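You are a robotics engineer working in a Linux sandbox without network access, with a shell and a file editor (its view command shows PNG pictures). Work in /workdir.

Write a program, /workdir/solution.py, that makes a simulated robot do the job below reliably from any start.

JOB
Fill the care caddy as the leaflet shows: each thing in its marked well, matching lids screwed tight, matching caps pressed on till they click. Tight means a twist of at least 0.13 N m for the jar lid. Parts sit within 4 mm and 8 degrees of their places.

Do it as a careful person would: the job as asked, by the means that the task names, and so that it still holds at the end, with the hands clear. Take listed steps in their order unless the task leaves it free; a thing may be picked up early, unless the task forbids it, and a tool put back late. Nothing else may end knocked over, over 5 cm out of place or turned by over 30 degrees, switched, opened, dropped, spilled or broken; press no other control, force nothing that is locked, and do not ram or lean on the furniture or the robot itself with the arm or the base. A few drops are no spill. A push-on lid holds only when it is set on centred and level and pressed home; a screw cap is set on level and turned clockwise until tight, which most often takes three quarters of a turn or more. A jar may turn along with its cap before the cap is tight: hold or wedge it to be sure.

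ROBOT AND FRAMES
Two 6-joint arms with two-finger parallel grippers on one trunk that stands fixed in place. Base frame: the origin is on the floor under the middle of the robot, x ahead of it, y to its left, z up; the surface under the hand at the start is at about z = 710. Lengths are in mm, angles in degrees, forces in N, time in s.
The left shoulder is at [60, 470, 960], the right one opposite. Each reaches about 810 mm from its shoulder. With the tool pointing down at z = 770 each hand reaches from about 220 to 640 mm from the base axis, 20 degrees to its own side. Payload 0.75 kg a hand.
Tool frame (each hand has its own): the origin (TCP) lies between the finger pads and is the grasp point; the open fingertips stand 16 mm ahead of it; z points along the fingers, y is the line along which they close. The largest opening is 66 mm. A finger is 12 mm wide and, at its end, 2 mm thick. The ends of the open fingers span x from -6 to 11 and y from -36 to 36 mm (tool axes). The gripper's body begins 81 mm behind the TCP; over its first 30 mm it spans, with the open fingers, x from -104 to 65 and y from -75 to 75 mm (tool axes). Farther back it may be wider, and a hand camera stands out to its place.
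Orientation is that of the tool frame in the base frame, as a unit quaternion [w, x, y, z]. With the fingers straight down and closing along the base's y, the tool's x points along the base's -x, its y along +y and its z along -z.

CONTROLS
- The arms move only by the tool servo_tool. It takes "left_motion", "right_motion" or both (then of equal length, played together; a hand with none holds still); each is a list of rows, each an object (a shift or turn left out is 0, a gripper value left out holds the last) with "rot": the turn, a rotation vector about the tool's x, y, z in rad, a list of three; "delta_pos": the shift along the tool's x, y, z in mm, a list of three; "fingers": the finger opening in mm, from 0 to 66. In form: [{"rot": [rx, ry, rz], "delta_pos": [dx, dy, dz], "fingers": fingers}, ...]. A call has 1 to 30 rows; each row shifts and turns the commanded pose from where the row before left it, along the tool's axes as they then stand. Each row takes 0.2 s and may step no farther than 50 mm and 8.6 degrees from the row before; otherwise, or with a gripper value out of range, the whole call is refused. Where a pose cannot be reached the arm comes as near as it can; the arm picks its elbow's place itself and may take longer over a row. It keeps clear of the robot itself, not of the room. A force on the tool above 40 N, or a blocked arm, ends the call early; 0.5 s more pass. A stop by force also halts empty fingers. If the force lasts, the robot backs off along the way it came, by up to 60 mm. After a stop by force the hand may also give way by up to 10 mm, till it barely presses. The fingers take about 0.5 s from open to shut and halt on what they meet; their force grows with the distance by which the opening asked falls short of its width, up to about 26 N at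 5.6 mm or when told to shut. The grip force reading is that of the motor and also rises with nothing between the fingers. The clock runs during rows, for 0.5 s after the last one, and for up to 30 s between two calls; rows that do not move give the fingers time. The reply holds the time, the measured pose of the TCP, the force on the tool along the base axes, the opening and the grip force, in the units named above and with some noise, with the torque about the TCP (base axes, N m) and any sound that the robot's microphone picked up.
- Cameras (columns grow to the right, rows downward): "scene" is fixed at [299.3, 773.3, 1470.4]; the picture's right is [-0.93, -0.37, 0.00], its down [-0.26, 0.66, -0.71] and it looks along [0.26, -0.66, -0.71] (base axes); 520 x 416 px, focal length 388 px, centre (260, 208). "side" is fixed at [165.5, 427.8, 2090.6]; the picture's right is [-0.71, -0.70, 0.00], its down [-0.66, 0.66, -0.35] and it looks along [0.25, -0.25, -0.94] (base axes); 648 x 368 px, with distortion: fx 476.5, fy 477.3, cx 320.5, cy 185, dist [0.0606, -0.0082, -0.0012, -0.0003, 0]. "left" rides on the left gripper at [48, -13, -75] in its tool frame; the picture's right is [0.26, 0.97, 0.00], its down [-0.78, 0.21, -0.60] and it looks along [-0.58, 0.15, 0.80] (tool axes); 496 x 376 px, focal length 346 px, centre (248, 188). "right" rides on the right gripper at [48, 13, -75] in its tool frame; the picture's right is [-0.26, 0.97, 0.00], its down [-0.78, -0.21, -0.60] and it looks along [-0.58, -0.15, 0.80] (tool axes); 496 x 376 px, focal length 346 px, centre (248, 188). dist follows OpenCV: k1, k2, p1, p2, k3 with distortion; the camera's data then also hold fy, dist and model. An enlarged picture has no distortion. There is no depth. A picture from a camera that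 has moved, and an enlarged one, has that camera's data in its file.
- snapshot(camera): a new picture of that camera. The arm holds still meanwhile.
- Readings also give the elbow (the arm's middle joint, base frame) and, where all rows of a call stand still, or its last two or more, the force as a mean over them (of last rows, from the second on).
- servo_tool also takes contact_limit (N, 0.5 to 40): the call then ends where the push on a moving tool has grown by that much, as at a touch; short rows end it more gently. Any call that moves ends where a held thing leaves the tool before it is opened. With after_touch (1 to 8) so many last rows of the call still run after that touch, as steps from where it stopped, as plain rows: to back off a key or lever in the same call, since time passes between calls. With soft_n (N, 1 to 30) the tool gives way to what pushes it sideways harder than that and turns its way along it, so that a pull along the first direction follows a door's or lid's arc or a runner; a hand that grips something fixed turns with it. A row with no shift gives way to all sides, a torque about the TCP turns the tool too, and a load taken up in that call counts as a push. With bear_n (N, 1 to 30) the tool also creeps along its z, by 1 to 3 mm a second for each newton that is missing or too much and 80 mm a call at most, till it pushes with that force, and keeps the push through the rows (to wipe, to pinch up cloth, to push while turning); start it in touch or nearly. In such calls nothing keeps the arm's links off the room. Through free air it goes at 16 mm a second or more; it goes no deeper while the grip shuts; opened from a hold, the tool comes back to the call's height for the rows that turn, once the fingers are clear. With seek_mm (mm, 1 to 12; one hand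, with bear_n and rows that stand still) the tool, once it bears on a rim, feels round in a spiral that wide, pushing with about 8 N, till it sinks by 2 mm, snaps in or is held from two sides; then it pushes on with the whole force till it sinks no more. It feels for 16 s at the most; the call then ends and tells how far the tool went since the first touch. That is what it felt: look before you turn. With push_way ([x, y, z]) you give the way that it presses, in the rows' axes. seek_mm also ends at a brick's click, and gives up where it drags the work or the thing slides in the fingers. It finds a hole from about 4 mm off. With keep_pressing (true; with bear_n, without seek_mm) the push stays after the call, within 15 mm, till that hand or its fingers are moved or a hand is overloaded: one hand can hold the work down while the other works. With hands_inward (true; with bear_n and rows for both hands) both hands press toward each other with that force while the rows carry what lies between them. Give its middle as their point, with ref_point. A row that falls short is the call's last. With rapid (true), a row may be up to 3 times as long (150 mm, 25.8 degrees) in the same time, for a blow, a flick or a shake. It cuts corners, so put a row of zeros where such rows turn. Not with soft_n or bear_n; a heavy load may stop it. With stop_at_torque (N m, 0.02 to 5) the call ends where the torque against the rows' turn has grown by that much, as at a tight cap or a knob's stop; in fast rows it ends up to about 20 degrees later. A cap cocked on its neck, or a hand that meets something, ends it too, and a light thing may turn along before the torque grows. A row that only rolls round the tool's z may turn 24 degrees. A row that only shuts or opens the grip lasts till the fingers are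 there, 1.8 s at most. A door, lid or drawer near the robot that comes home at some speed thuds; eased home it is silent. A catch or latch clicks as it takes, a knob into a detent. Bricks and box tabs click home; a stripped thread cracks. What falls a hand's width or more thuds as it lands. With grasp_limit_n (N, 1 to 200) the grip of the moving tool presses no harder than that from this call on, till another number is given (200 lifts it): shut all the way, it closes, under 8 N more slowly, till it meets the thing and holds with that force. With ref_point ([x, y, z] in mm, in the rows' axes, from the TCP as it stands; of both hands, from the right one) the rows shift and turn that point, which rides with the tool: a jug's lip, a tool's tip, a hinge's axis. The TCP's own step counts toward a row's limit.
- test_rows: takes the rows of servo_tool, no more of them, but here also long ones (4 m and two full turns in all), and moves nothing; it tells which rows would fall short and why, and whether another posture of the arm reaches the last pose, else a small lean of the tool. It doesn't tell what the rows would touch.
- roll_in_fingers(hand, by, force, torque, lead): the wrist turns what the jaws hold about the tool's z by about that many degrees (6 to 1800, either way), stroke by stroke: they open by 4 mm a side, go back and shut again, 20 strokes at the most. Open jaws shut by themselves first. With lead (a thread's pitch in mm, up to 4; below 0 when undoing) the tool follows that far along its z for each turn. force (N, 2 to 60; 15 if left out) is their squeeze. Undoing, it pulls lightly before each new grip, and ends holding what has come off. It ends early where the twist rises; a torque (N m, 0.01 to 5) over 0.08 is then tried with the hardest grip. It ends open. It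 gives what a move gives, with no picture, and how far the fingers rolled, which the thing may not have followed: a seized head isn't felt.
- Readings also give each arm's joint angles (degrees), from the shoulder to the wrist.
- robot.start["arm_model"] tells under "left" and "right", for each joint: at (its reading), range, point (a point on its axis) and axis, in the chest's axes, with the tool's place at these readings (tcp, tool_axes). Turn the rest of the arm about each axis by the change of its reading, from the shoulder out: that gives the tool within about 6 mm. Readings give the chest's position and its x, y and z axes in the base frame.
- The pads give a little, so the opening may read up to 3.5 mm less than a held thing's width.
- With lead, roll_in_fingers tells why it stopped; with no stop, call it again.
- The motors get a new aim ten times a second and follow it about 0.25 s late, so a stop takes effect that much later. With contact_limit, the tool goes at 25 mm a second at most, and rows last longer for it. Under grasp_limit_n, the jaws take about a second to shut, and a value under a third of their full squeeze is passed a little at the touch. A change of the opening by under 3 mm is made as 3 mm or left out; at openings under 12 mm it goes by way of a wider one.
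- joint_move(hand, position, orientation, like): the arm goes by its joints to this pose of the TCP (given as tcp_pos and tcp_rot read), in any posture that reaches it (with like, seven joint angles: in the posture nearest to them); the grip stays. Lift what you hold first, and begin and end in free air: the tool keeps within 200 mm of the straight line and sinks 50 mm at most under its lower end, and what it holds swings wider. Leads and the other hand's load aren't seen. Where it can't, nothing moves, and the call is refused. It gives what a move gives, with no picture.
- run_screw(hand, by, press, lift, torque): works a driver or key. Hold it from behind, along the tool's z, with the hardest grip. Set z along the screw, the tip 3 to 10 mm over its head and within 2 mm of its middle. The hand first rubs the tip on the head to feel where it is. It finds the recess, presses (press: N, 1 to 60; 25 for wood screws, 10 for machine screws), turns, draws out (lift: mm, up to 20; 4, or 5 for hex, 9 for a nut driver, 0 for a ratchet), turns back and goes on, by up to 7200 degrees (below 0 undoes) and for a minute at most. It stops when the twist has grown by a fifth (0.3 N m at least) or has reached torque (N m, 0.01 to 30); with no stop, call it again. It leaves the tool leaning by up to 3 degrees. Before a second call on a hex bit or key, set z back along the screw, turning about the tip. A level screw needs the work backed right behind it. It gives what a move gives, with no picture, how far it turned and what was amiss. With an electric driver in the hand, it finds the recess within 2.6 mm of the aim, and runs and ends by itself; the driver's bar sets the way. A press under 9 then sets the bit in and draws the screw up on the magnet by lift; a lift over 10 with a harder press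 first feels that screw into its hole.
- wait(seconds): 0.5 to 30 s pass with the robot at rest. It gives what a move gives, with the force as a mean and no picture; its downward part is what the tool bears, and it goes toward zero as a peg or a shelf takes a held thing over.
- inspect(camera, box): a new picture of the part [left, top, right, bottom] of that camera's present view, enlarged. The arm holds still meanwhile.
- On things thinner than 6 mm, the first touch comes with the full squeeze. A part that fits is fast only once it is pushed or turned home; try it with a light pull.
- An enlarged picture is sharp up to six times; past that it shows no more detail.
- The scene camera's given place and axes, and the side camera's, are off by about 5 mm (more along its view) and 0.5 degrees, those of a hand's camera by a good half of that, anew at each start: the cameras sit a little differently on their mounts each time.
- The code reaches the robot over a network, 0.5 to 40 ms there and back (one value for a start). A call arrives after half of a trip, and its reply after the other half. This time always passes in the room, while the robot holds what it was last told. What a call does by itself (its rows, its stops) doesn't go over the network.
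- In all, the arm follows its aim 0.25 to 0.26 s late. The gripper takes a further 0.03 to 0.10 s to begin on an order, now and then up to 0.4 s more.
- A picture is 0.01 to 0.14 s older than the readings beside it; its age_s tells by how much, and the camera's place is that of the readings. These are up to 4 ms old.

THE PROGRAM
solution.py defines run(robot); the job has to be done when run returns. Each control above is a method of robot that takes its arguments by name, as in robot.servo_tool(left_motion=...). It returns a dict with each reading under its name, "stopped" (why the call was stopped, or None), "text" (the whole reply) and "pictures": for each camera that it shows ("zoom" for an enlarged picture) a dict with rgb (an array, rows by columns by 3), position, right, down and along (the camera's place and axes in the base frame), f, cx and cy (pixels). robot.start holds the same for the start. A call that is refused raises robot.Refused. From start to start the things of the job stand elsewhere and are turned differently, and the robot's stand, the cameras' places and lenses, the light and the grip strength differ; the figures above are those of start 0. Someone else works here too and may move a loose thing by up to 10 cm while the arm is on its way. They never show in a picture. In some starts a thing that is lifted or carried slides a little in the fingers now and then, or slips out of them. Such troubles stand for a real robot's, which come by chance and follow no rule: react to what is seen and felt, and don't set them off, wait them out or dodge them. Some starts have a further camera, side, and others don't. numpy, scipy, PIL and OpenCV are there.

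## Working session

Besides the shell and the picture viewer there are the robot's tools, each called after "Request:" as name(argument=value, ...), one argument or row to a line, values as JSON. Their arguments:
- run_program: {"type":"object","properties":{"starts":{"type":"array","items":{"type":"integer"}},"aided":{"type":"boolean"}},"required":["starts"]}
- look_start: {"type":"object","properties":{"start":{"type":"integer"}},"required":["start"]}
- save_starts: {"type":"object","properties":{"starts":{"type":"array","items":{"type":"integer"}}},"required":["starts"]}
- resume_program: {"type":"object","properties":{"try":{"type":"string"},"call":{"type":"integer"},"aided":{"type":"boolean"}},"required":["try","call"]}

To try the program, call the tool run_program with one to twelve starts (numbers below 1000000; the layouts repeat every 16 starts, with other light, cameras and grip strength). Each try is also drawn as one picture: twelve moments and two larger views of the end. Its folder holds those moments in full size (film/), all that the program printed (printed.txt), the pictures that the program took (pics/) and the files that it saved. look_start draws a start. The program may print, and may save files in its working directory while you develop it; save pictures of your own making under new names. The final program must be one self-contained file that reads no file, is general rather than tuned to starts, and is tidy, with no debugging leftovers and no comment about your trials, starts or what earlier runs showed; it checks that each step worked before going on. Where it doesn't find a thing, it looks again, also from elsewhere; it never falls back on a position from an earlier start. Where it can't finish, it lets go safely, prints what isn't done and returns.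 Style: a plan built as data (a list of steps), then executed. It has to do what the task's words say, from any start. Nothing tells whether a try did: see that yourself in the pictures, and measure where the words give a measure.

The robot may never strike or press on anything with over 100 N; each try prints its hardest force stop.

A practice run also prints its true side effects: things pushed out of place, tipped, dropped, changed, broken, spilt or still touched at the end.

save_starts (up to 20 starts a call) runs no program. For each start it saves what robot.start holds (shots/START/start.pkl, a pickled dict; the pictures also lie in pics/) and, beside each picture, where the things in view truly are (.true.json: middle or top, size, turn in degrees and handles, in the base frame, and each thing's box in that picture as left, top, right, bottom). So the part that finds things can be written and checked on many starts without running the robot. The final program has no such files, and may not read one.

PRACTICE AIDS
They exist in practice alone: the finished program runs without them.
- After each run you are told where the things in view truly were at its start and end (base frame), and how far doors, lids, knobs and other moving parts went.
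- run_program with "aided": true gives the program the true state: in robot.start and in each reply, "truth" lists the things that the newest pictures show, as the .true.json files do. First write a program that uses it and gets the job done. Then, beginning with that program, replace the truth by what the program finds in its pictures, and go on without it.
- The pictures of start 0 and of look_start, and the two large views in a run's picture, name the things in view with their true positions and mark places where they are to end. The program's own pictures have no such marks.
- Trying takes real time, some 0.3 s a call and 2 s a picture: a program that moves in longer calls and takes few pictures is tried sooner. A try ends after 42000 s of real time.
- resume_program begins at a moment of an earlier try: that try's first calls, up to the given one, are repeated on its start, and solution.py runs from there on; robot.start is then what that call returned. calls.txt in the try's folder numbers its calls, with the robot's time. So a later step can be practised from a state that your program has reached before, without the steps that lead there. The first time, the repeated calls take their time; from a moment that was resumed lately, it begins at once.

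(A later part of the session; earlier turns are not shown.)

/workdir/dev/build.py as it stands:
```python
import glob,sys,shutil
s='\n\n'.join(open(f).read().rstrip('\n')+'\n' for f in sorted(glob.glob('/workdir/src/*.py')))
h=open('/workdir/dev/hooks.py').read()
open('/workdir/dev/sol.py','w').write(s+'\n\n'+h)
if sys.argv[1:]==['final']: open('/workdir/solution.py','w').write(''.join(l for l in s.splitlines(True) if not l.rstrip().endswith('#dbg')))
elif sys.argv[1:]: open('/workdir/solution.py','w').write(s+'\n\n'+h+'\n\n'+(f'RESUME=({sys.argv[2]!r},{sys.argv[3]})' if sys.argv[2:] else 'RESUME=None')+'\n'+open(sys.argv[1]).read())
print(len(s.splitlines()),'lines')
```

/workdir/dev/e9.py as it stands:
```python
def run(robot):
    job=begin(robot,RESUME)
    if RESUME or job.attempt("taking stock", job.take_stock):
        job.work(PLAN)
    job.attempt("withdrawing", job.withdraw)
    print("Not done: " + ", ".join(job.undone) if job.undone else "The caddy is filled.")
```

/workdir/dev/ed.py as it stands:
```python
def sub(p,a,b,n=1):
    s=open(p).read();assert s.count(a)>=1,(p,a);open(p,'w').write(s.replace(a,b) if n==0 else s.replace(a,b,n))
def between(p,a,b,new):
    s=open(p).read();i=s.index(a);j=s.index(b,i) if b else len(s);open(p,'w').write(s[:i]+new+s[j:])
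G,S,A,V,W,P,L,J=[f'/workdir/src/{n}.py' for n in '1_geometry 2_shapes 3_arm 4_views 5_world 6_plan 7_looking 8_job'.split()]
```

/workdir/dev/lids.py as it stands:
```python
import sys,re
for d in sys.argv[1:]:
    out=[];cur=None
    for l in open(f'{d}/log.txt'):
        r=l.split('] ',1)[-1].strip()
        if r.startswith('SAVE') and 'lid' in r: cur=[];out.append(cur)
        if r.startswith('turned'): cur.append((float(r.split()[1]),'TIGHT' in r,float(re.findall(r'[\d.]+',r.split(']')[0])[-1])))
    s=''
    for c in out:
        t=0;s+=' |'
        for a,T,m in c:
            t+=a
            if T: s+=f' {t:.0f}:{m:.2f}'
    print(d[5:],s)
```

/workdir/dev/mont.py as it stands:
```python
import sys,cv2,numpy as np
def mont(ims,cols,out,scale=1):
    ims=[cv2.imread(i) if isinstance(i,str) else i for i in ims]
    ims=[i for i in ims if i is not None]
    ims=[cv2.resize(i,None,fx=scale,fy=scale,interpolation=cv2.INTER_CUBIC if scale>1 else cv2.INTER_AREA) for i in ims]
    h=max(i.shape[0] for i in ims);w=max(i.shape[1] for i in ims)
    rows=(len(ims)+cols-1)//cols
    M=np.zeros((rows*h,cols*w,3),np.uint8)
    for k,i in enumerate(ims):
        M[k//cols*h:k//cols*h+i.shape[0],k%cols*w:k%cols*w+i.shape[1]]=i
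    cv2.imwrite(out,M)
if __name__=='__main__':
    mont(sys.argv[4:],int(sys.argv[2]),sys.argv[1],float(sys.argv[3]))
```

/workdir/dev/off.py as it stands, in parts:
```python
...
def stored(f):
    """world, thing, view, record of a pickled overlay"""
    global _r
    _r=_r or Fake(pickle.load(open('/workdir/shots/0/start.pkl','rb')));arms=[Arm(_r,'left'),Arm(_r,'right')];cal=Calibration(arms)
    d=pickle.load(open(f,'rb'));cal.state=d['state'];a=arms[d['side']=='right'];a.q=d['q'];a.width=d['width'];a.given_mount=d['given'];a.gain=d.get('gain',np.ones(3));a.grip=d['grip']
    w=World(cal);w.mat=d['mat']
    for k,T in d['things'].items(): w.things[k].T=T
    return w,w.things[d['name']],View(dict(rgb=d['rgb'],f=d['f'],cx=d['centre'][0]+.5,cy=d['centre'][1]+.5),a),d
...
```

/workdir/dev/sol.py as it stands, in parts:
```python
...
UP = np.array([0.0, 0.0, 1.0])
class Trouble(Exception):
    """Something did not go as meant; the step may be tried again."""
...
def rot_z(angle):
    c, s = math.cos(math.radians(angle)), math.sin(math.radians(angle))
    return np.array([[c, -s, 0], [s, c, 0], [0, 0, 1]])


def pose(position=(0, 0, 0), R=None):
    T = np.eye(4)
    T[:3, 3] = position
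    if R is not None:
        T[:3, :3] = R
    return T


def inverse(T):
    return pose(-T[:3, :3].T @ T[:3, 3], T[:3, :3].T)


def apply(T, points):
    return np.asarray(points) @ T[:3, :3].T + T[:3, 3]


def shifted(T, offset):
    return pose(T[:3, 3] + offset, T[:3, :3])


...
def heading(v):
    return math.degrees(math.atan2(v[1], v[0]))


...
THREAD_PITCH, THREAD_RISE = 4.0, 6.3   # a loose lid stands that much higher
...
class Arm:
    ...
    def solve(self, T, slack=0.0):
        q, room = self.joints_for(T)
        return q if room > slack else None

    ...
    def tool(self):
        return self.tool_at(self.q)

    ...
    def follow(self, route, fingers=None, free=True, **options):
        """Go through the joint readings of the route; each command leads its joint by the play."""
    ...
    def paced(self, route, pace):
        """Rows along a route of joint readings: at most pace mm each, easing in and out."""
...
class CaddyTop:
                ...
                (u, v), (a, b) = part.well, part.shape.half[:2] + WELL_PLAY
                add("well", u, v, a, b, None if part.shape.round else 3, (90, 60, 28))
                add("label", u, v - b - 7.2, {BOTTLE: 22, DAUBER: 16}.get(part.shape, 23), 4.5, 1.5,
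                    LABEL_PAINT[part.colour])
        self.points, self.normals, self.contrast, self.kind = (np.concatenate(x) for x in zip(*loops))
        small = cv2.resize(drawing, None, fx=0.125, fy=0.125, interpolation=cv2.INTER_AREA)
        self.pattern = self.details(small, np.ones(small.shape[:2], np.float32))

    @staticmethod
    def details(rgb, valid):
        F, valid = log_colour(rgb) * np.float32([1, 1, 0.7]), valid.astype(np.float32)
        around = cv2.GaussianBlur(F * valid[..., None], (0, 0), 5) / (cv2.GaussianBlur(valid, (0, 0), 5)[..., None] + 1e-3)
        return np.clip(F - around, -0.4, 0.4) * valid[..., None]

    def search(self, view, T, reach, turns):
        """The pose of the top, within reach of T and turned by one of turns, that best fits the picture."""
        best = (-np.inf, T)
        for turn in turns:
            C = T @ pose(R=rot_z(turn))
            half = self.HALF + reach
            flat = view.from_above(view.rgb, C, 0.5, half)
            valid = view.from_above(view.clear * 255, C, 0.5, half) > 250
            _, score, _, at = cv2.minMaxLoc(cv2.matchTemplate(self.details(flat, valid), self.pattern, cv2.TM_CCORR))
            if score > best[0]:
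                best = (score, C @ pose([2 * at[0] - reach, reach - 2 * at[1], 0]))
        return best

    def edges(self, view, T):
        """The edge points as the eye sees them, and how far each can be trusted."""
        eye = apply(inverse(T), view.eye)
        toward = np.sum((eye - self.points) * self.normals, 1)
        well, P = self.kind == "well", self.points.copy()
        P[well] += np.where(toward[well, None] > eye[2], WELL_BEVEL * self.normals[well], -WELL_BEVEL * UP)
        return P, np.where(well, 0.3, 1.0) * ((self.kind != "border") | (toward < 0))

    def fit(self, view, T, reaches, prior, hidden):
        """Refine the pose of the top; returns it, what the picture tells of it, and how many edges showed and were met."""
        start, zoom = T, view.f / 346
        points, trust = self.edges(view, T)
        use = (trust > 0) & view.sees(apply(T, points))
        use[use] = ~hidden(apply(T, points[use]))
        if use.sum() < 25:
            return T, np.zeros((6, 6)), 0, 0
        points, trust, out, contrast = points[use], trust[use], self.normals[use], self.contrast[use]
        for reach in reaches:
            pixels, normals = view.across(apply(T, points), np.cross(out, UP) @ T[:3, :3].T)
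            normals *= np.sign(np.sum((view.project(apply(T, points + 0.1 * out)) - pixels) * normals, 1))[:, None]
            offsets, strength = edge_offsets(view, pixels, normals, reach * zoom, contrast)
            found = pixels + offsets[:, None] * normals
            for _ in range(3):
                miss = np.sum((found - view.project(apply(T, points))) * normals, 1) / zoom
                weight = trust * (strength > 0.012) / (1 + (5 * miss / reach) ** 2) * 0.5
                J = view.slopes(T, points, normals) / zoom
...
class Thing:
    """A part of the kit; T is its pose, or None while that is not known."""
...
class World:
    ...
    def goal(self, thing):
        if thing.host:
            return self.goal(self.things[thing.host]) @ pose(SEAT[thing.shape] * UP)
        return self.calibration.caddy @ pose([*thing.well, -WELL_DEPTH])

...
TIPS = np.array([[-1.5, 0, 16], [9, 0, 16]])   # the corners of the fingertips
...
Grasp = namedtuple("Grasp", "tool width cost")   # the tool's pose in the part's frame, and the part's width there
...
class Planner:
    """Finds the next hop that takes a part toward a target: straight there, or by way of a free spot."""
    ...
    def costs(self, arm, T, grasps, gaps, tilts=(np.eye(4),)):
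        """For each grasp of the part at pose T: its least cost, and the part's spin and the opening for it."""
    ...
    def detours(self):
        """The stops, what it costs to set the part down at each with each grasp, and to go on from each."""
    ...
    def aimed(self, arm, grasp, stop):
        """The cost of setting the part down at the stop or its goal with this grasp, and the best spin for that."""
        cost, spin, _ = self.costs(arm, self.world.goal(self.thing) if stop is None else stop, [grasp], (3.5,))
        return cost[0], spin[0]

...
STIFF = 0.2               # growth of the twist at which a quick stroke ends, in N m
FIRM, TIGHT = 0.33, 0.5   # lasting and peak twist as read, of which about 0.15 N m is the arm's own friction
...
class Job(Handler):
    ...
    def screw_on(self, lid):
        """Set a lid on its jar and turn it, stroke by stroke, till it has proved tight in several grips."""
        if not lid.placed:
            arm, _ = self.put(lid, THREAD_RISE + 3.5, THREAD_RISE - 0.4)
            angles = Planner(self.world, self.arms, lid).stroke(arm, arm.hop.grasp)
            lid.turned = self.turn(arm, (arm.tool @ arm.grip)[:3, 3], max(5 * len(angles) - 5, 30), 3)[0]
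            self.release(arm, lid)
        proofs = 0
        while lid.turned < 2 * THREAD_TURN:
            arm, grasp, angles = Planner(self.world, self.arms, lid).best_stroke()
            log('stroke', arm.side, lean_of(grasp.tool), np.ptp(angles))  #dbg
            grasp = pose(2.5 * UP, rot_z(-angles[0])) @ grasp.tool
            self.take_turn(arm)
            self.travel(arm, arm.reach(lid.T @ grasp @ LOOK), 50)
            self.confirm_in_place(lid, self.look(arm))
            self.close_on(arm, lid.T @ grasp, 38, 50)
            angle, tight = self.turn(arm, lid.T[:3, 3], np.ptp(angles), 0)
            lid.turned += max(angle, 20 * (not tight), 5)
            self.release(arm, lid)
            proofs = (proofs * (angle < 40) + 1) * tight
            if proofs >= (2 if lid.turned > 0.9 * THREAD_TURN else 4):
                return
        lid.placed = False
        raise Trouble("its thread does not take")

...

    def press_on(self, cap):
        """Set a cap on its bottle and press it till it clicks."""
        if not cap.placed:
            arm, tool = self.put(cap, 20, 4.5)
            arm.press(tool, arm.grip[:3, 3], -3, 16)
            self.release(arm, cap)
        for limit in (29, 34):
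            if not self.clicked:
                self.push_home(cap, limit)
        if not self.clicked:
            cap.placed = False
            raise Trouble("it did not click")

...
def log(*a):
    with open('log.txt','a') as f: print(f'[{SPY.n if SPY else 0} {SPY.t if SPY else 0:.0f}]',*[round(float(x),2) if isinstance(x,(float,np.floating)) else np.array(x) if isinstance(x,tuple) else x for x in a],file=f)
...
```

View /workdir/v/a.png

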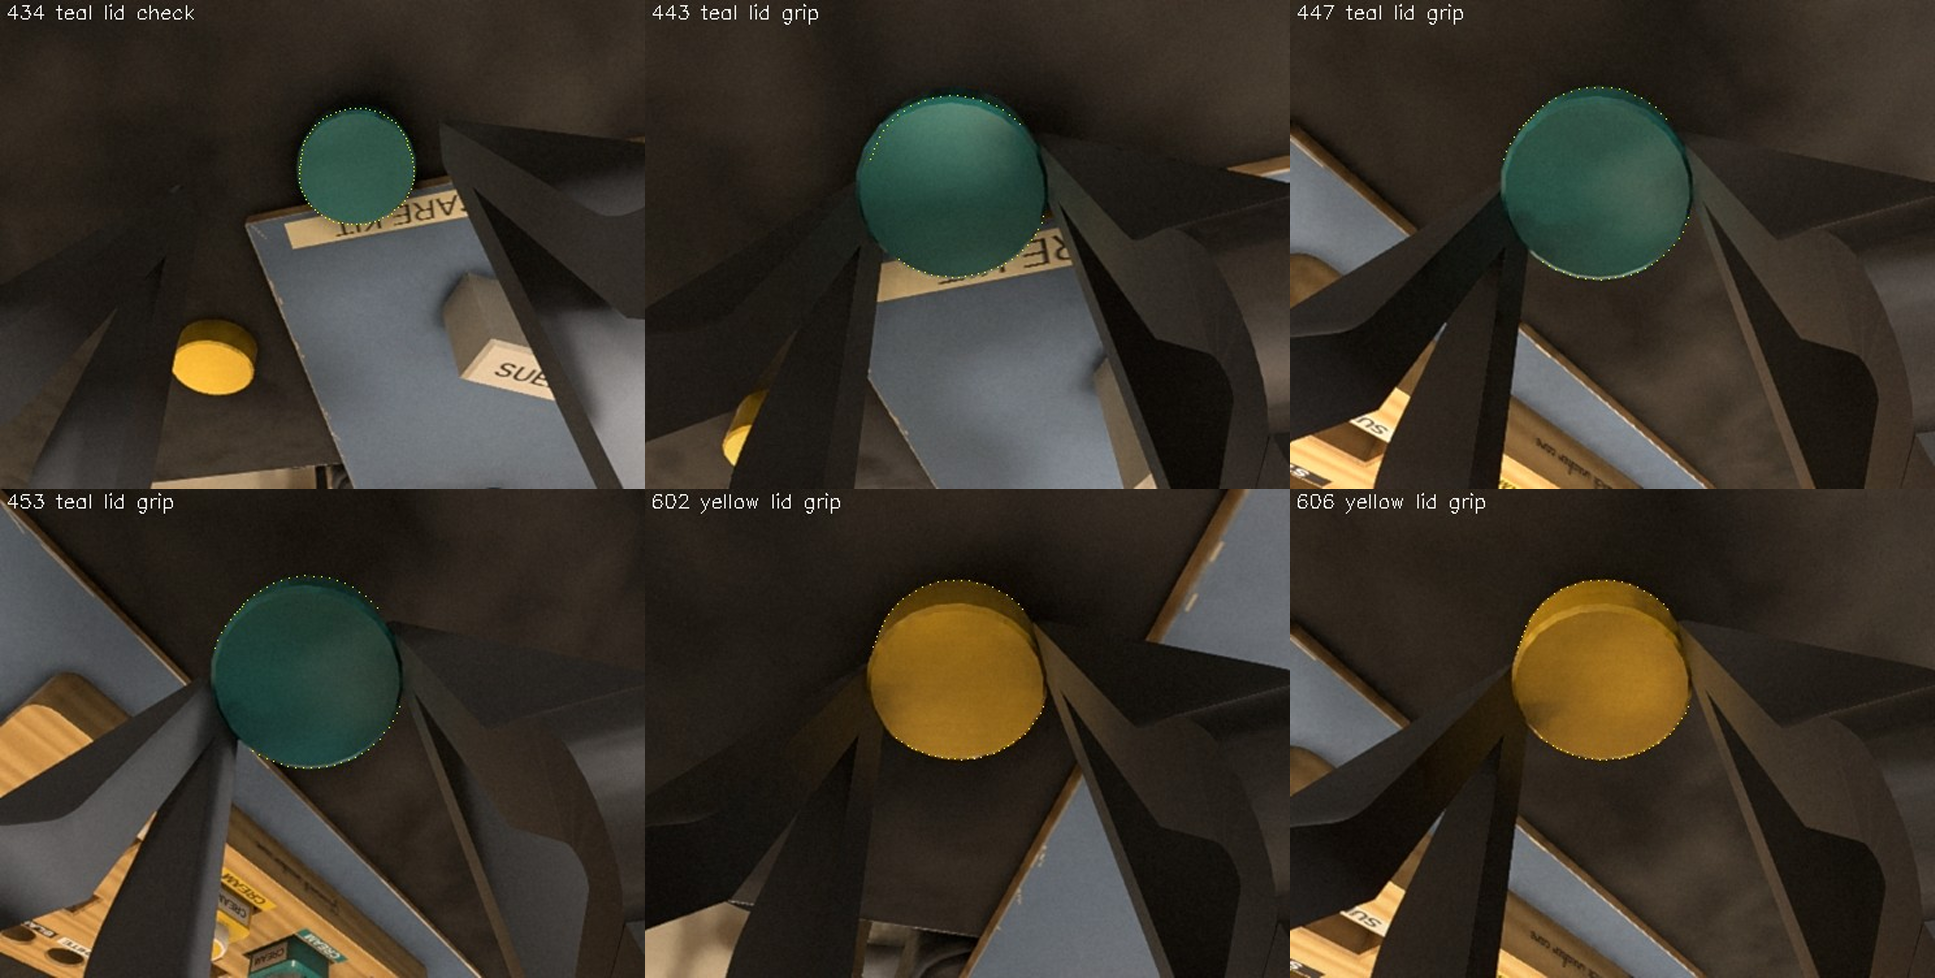

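```bash
cd /workdir; grep -n "" runs/039_start252/log.txt | awk -F'[][ ]' '$2>=528 && $2<=615' | grep -v "travel" | cut -c1-200 | cut -d: -f2-; ls runs/039_start252/d | grep -E "^05[4-9]" | grep jpg | tr '\n' ' '
```

```text
[528 810]       in [1.43 1.2  1.83] 2.8
[529 810]       in [-1.46 -1.36 -2.65] 2.9
[530 811]       in [ 0.14  0.34 -4.14] -0.3
[531 812]       in [-0.97 -0.87 -4.13] -2.6
[532 812]       in [-1.59 -1.49  0.31] -1.1
[532 812] at grasp [-1.59 -1.49  0.31] -1.1
[534 815] closed 37.0 38 26.6 [-0.35  0.06  0.57]
[535 824] STOPPED servo_tool stopped in row 27 (right hand): the torque grew by the amount asked; the commanded pose is now the measured one
[535 824]    stiff at 125.54
[539 827] turned 130.46 of 145 TIGHT [0.12 0.21 0.14 0.59] F [ -8.2 -12.3   2. ] off [ 1.17 -0.5   0.72] 36.6
[544 833]    caddy True 0 [472.   412.     0.83] [512.66   0.31 -90.74]
[544 833] in place yellow lid 0.51 [0.53 0.94] [-1.34  0.7   2.42] 0.23
[544 833]    open jar 0.13
[544 833] stroke right 5.0 145
[547 840]    caddy True 0 [369.   350.     1.04] [512.69   0.25 -90.72]
[547 840] in place yellow lid 0.5 [0.52 0.93] [-0.36 -0.31  0.66] 0.34
[547 840]    open jar 0.13
[549 843]       in [0.27 0.26 1.28] 2.1
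[550 844]       in [0.73 0.36 1.53] 4.0
[551 845]       in [-0.37 -1.06 -2.37] 2.0
[552 845]       in [-2.42 -0.59 -3.71] 2.0
[553 846]       in [-0.78 -0.03 -4.67] -0.5
[554 847]       in [-2.08  0.26 -4.02] -1.7
[554 847] at grasp [-2.08  0.26 -4.02] -1.7
[556 850]       in [-2.69  0.62  1.27] 0.7
[557 850]       in [-0.63  2.37  1.7 ] 2.5
[558 851]       in [-0.21  1.81  0.76] 1.8
[559 852]       in [-0.62 -1.77 -0.14] 1.8
[559 852] at grasp [-0.62 -1.77 -0.14] 1.8
[561 854] closed 36.1 38 26.9 [ 0.8  -1.09 -0.38]
[562 858] STOPPED servo_tool stopped in row 10 (right hand): the held thing left the tool; the commanded pose is now the measured one
[562 858] turned 0 of 145 TIGHT [0.0] slipping
[567 863]    caddy True 25 [224.   200.     0.82] [519.56  15.53 -91.6 ]
[567 863] in place yellow lid 0.17 [0.31 0.29] [-0.05 -0.22  2.5 ] 0.04
[567 863]    open jar 0.05
[567 863] TROUBLE yellow lid it does not sit in its place
[574 872]    caddy True 0 [1060.    836.      0.88] [519.33  15.6  -91.56]
[577 875]    caddy True 0 [1093.   891.     1.4] [519.18  15.6  -91.56]
[580 878]    caddy True 0 [1166.    957.      1.44] [519.14  15.65 -91.53]
[580 878] in place yellow lid 0.58 [0.59 0.98] [-0.15  0.3   1.88] 0.17
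[580 878]    open jar 0.19
[580 878] stroke right 20.0 130
[583 882]    caddy True 0 [336.   311.     1.45] [519.24  15.7  -91.54]
[583 882] in place yellow lid 0.49 [0.53 0.88] [1.01 0.3  0.89] 0.1
[583 882]    open jar 0.1
[585 886]       in [4.51 1.3  0.71] 2.2
[586 886]       in [-0.01 -1.31 -1.02] 2.2
[587 887]       in [-0.5  -0.65 -0.83] 2.5
[588 888]       in [ 0.03 -0.17 -0.15] 2.5
[588 888] at grasp [ 0.03 -0.17 -0.15] 2.5
[590 890] closed 36.3 38 27.6 [ 0.47  0.47 -0.12]
[591 891] STOPPED servo_tool stopped in row 3 (right hand): the torque grew by the amount asked; the commanded pose is now the measured one
[591 891]    stiff at 4.29
[593 893] turned 6.11 of 130 TIGHT [0.16 0.68] F [13.4 10.4 -0.3] off [-0.43  0.28 -0.24] 36.6
[598 898]    caddy True 0 [357.   319.     1.28] [519.72  15.88 -91.57]
[598 898] in place yellow lid 0.49 [0.54 0.87] [-0.07 -0.14  0.63] 0.45
[598 898]    open jar 0.08
[598 898] stroke right 20.0 130
[601 901]    caddy True 0 [389.   362.     0.81] [519.72  15.88 -91.58]
[601 901] in place yellow lid 0.48 [0.52 0.88] [-0.02 -0.23  0.68] 0.51
[601 901]    open jar 0.07
[603 904]       in [1.33 1.39 2.03] 2.5
[604 904]       in [ 0.04 -0.23 -1.36] 2.0
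[605 905]       in [0.37 0.44 0.61] 2.5
[606 906]       in [1.39 0.84 2.38] 2.8
[607 907]       in [-1.6  -0.73 -1.93] 2.1
[608 907]       in [-0.52  0.24 -1.99] 2.3
[608 907] at grasp [-0.52  0.24 -1.99] 2.3
[610 910] closed 36.1 38 26.9 [-0.8   0.01 -2.67]
[611 911] STOPPED servo_tool stopped in row 3 (right hand): the torque grew by the amount asked; the commanded pose is now the measured one
[611 911]    stiff at 0.56
[613 912] turned 2.56 of 130 TIGHT [0.26 0.66] F [10.1  5.8  0.1] off [ 0.77 -0.47 -0.07] 36.1
0544_place.jpg 0547_place.jpg 0567_place.jpg 0580_place.jpg 0583_place.jpg 0598_place.jpg 
```

```bash
cd /workdir; python3 - <<'E'
import sys; sys.path.insert(0,'dev')
from ed import *
sub(P,'''        cost, spin, _ = self.costs(arm, self.world.goal(self.thing) if stop is None else stop, [grasp], (3.5,))
''','''        T = self.world.goal(self.thing) if stop is None else shifted(stop, 6 * UP)   # the fingertips may land first
        cost, spin, _ = self.costs(arm, T, [grasp], (3.5,))
''')
between(J,"    @staticmethod\n    def turn(","    def press_on(",'''    @staticmethod
    def turn(arm, axis, angle, drop, quick=True):
        """Turn a gripped lid clockwise along its thread; returns how far it went and whether it is tight there.

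        A quick stroke runs till the lid gets stiff; from there on the twist is read after each small step.
        """
        start, twists = arm.tool, []

        def went():
            return (20 - heading((arm.tool[:3, :3] @ start[:3, :3].T)[:, 0])) % 360 - 20

        def route(step, last):
            tools = (pose(axis - (drop + THREAD_PITCH * part / 360) * UP, rot_z(-part)) @ pose(-axis) @ start
                     for part in np.arange(went() + step, last, step))
            return list(takewhile(lambda q: q is not None, (arm.solve(tool, -2) for tool in tools)))

        if quick:
            ahead = route(5, angle + 2)
            if not ahead or arm.follow(arm.paced(ahead, 8), free=False, stop_at_torque=STIFF):
                log('turned', went(), 'of', angle, 'M', arm.moment, 'F', arm.force, 'off', apply(arm.tool @ inverse(start), axis) - axis, arm.width)  #dbg
                return went(), False
            if "left the tool" in arm.stopped:   # the pads have been slipping round it
                log('turned', max(went() - 90, 0), 'of', angle, 'TIGHT [0.0] slipping')  #dbg
                return max(went() - 90, 0), True
            if "torque" not in arm.stopped:
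                raise Trouble(f"the {arm.side} arm was stopped: {arm.stopped}")
            log('   stiff at', went())  #dbg
        for q in route(1.5, angle + 8)[:20]:
            moved = arm.follow([q], free=False)
            twists.append(arm.moment[2])
            if not moved or twists[-1] > TIGHT or sum(twist > FIRM for twist in twists) > 7:
                break
        tight = max(twists, default=0) > TIGHT or sum(sorted(twists)[-4:]) / 4 > FIRM
        log('turned', went(), 'of', angle, 'TIGHT' if tight else 'SLACK', np.array(twists), 'F', arm.force, 'off', apply(arm.tool @ inverse(start), axis) - axis, arm.width)  #dbg
        return went(), tight

''')
sub(J,"self.turn(arm, lid.T[:3, 3], np.ptp(angles), 0)","self.turn(arm, lid.T[:3, 3], np.ptp(angles), 0, quick=not proofs)")
E
python3 dev/build.py; cat > dev/t69.py <<'E'
import sys; sys.path.insert(0,'/workdir/dev')
from off import *
w,t,v,d=stored('/workdir/runs/039_start249/d/0447_grip.pkl');t.T=d['T']
arms=w.calibration.arms;a=v.arm;grip=inverse(v.tool)@t.T
p=Planner(w,arms,t);g=Grasp(inverse(grip),38,0)
print([round(p.aimed(a,g,s)[0],1) for s in p.detours[0]])
print(apply(inverse(grip),TIPS))
E
python3 dev/t69.py; grep -h "TIGHT\|SLACK" runs/03[7-9]*/log.txt | sed -E 's/.*turned//; s/ F .*//' | awk 'length($0)>45' | head -40
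```

```text
2234 lines
[1.7, 2.0, 2.5, inf, 2.6, inf, inf, 1.6, 1.7, 2.0, 1.6]
[[ 4.28  0.36 -2.12]
 [-6.04  0.39 -0.18]]
 19.1 of 245 TIGHT [0.15 0.44 0.43 0.48 0.35 0.27 0.24 0.34 0.41 0.49 0.47 0.53]
 77.46 of 240 TIGHT [0.17 0.36 0.41 0.32 0.33 0.21 0.28 0.45 0.54]
 18.39 of 240 TIGHT [0.2  0.27 0.37 0.35 0.25 0.25 0.29 0.31 0.43 0.42 0.62]
 22.37 of 125 TIGHT [0.33 0.37 0.36 0.34 0.38 0.62]
 72.81 of 245 TIGHT [0.18 0.14 0.43 0.5  0.4  0.3  0.29 0.21 0.32 0.44 0.54]
 42.44 of 240 TIGHT [0.09 0.35 0.34 0.33 0.5  0.52]
 83.23 of 245 TIGHT [0.12 0.1  0.38 0.5  0.55]
 18.91 of 135 TIGHT [0.36 0.34 0.47 0.33 0.39 0.36 0.26 0.2  0.35 0.48 0.66]
 80.59 of 125 TIGHT [0.23 0.4  0.47 0.31 0.34 0.32 0.16 0.22 0.41 0.55]
 61.91 of 240 TIGHT [0.13 0.08 0.32 0.15 0.24 0.35 0.48 0.58]
 15.4 of 240 TIGHT [0.15 0.38 0.46 0.46 0.32 0.27 0.32 0.48 0.48 0.51]
 66.27 of 240 TIGHT [0.15 0.12 0.31 0.35 0.53]
 92.22 of 245 TIGHT [0.19 0.49 0.44 0.42 0.41 0.42 0.39 0.41 0.32 0.28 0.18 0.24]
 64.42 of 245 TIGHT [0.3  0.41 0.2  0.22 0.35 0.3  0.33 0.31 0.43 0.63]
 11.43 of 145 TIGHT [0.13 0.12 0.21 0.27 0.44 0.57]
 72.34 of 245 TIGHT [0.37 0.49 0.39 0.38 0.33 0.36 0.23 0.32 0.43 0.47 0.69]
 99.47 of 145 TIGHT [0.11 0.41 0.4  0.32 0.21 0.27 0.24 0.07 0.12 0.35 0.49 0.59]
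 73.56 of 240 TIGHT [0.2  0.2  0.3  0.42 0.54]
 73.61 of 245 TIGHT [0.12 0.17 0.49 0.48 0.47 0.41 0.4  0.34 0.16 0.17 0.31 0.4 ]
 14.58 of 240 TIGHT [0.14 0.24 0.35 0.29 0.16 0.22 0.29 0.39 0.51]
 42.94 of 150 TIGHT [0.15 0.33 0.35 0.4  0.34 0.36 0.32 0.61]
```

```bash
cd /workdir; python3 dev/build.py dev/e9.py 039_start249 430
```

```text
2234 lines
```

Request:
resume_program(
  try="039_start249",
  call=430,
)

```text
start 249: the program ran to its end; ended at 1702 s after 829 calls; force stops 0; side effects: none; picture: runs/040_start249/film.png
truly, at the start (base frame, mm): care caddy middle [495.0, 136.0, 730.0], turned -88.0 degrees; cleaner bottle middle [490.0, 517.0, 763.0], turned 51.0 degrees; protector bottle middle [609.0, 387.0, 763.0], turned 108.0 degrees; freshener bottle middle [521.0, 642.0, 727.0], turned 180.0 degrees; paint dauber middle [600.0, -175.0, 755.0], turned -90.0 degrees; paint dauber middle [600.0, -65.0, 755.0], turned -90.0 degrees; paint dauber middle [600.0, -230.0, 755.0], turned -90.0 degrees; paint dauber middle [625.0, -114.0, 755.0], turned 24.0 degrees; soft sneaker brush middle [437.0, 380.0, 736.0], turned 0.0 degrees; medium sneaker brush middle [382.0, 502.0, 736.0], turned 88.0 degrees; stiff sneaker brush middle [312.0, 416.0, 723.0], turned 59.0 degrees; cream jar middle [534.0, -161.0, 738.0], turned -157.0 degrees; cream jar middle [538.0, -225.0, 738.0], turned -90.0 degrees; cream jar middle [538.0, -75.0, 738.0], turned -90.0 degrees; suede eraser middle [431.0, -164.0, 735.0], turned 58.0 degrees; spray cap middle [556.0, 507.0, 729.0], turned 163.0 degrees
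truly, at the end (base frame, mm): care caddy middle [498.0, 135.0, 730.0], turned -89.0 degrees; cleaner bottle middle [565.0, 264.0, 771.0], turned 23.0 degrees; protector bottle middle [567.0, 207.0, 771.0], turned 154.0 degrees; freshener bottle middle [568.0, 149.0, 771.0], turned 80.0 degrees; paint dauber middle [569.0, 98.0, 763.0], turned -9.0 degrees; paint dauber middle [569.0, 63.0, 763.0], turned -29.0 degrees; paint dauber middle [569.0, 27.0, 763.0], turned -117.0 degrees; paint dauber middle [571.0, -9.0, 763.0], turned 45.0 degrees; soft sneaker brush middle [505.0, 244.0, 744.0], turned -88.0 degrees; medium sneaker brush middle [506.0, 135.0, 744.0], turned -89.0 degrees; stiff sneaker brush middle [509.0, 29.0, 744.0], turned -89.0 degrees; cream jar middle [443.0, 256.0, 746.0], turned -92.0 degrees; cream jar middle [445.0, 182.0, 746.0], turned -2.0 degrees; cream jar middle [446.0, 108.0, 746.0], turned -92.0 degrees; suede eraser middle [449.0, 23.0, 743.0], turned 91.0 degrees; spray cap middle [565.0, 264.0, 811.0], turned 145.0 degrees
The caddy is filled.
```

```bash
cd /workdir; grep -E "hop teal lid|grip .*turn|set down|turned|TROUBLE" runs/040_start249/log.txt | head -24 | cut -c1-190; python3 dev/lids.py runs/040_*; grep -c snap runs/040_start249/log.txt
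```

```text
[430 0] hop teal lid right lean 0.01 open 58.0 [280.   0. 710.] 7.64
[443 648] grip 0.59 foot [ 0.13 -0.97 -0.84] turn [0.3  0.   0.09] w 36.3
[447 655] grip 0.76 foot [ 1.94  0.57 -3.07] turn [  0.07 -10.61   0.03] w 36.3
[450 660] grip 0.75 foot [-0.26  0.11  0.38] turn [0.09 0.18 0.  ] w 36.3
[455 664]    set down off [ 0.49 -1.14  1.9 ] rot [-0.06 -0.1  -0.07] F [ -6.8 -12.6  11.1] M [-0.14 -0.08  0.12] lag [ 0.05  1.24 -0.13  0.37 -0.58 -0.15] w 36.3
[460 670] hop teal lid left lean 0.01 open 58.0 None 2.04
[473 690] grip 0.73 foot [ 0.96 -0.08 -0.82] turn [-0.05 -0.    0.  ] w 36.0
[477 699] grip 0.61 foot [ 0.   -0.05  0.04] turn [ 0.01 -0.07  0.  ] w 36.0
[485 714] turned 239.59 of 240 M [0.04 0.06 0.13] F [-1.2  0.7 12.8] off [ 0.37 -0.75 -1.99] 36.0
[503 753] turned 239.03 of 240 M [0.01 0.1  0.18] F [0.2 1.1 9.8] off [ 0.39 -1.32 -1.96] 36.0
[522 784] turned 66.4 of 240 TIGHT [0.35 0.72] F [-2.9  0.4 -1. ] off [-0.31  0.56 -0.53] 36.0
[541 805] turned 4.38 of 240 TIGHT [0.19 0.35 0.44 0.6 ] F [-6.3  3.4  4. ] off [0.11 0.92 0.17] 36.0
[559 831] grip 0.82 foot [ 0.19 -0.1  -0.13] turn [ 0.1  -0.    0.01] w 36.9
[563 838] grip 0.79 foot [ 0.05  0.   -0.08] turn [ 0.06 -0.17  0.  ] w 36.9
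[569 843]    set down off [-0.2  -0.29  1.5 ] rot [-0.05 -0.1  -0.03] F [ -3.7 -10.    9.6] M [-0.19  0.29  0.14] lag [ 0.01  1.33 -0.13  0.28 -0.64  0.2 ] w 36.9
[588 869] grip 0.76 foot [ 0.52 -0.11 -0.27] turn [ 0.06 -0.    0.01] w 36.0
[592 878] grip 0.63 foot [-0.04  0.04  0.21] turn [-0.02 -0.02 -0.01] w 36.0
[601 897] turned 244.99 of 245 M [-0.16  0.03  0.19] F [-11.4  10.1   6.4] off [ 0.64  0.24 -1.68] 36.0
[621 938] turned 244.46 of 245 M [0.1  0.08 0.12] F [ 5.7 -5.1  7.8] off [ 1.2  -0.36 -2.46] 36.0
[642 971] turned 62.43 of 245 TIGHT [0.23 0.54] F [-9.9  7.3 -0.3] off [ 1.19 -0.37  0.68] 36.0
[659 991] turned 1.65 of 245 TIGHT [0.39 0.56] F [-0.9 -3.1  3.7] off [ 0.06  0.12 -0.01] 36.0
[676 1010] grip 0.71 foot [-0.36 -0.19  0.69] turn [ 0.11 -0.01  0.38] w 25.7
[680 1017] grip 0.52 foot [-0.23 -0.13  0.01] turn [-0.03 -0.08  0.29] w 25.7
[709 1050] grip 0.7 foot [-0.22 -0.12  0.19] turn [ 0.01 -0.02  0.26] w 25.7
040_start249  | 545:0.72 549:0.60 | 552:0.54 554:0.56
3
```

```bash
cd /workdir; rm -rf dev/src_039; cp -r src dev/src_041; python3 dev/build.py dev/e9.py; rm -rf runs/036*/pics runs/036*/film
```

```text
2234 lines
```

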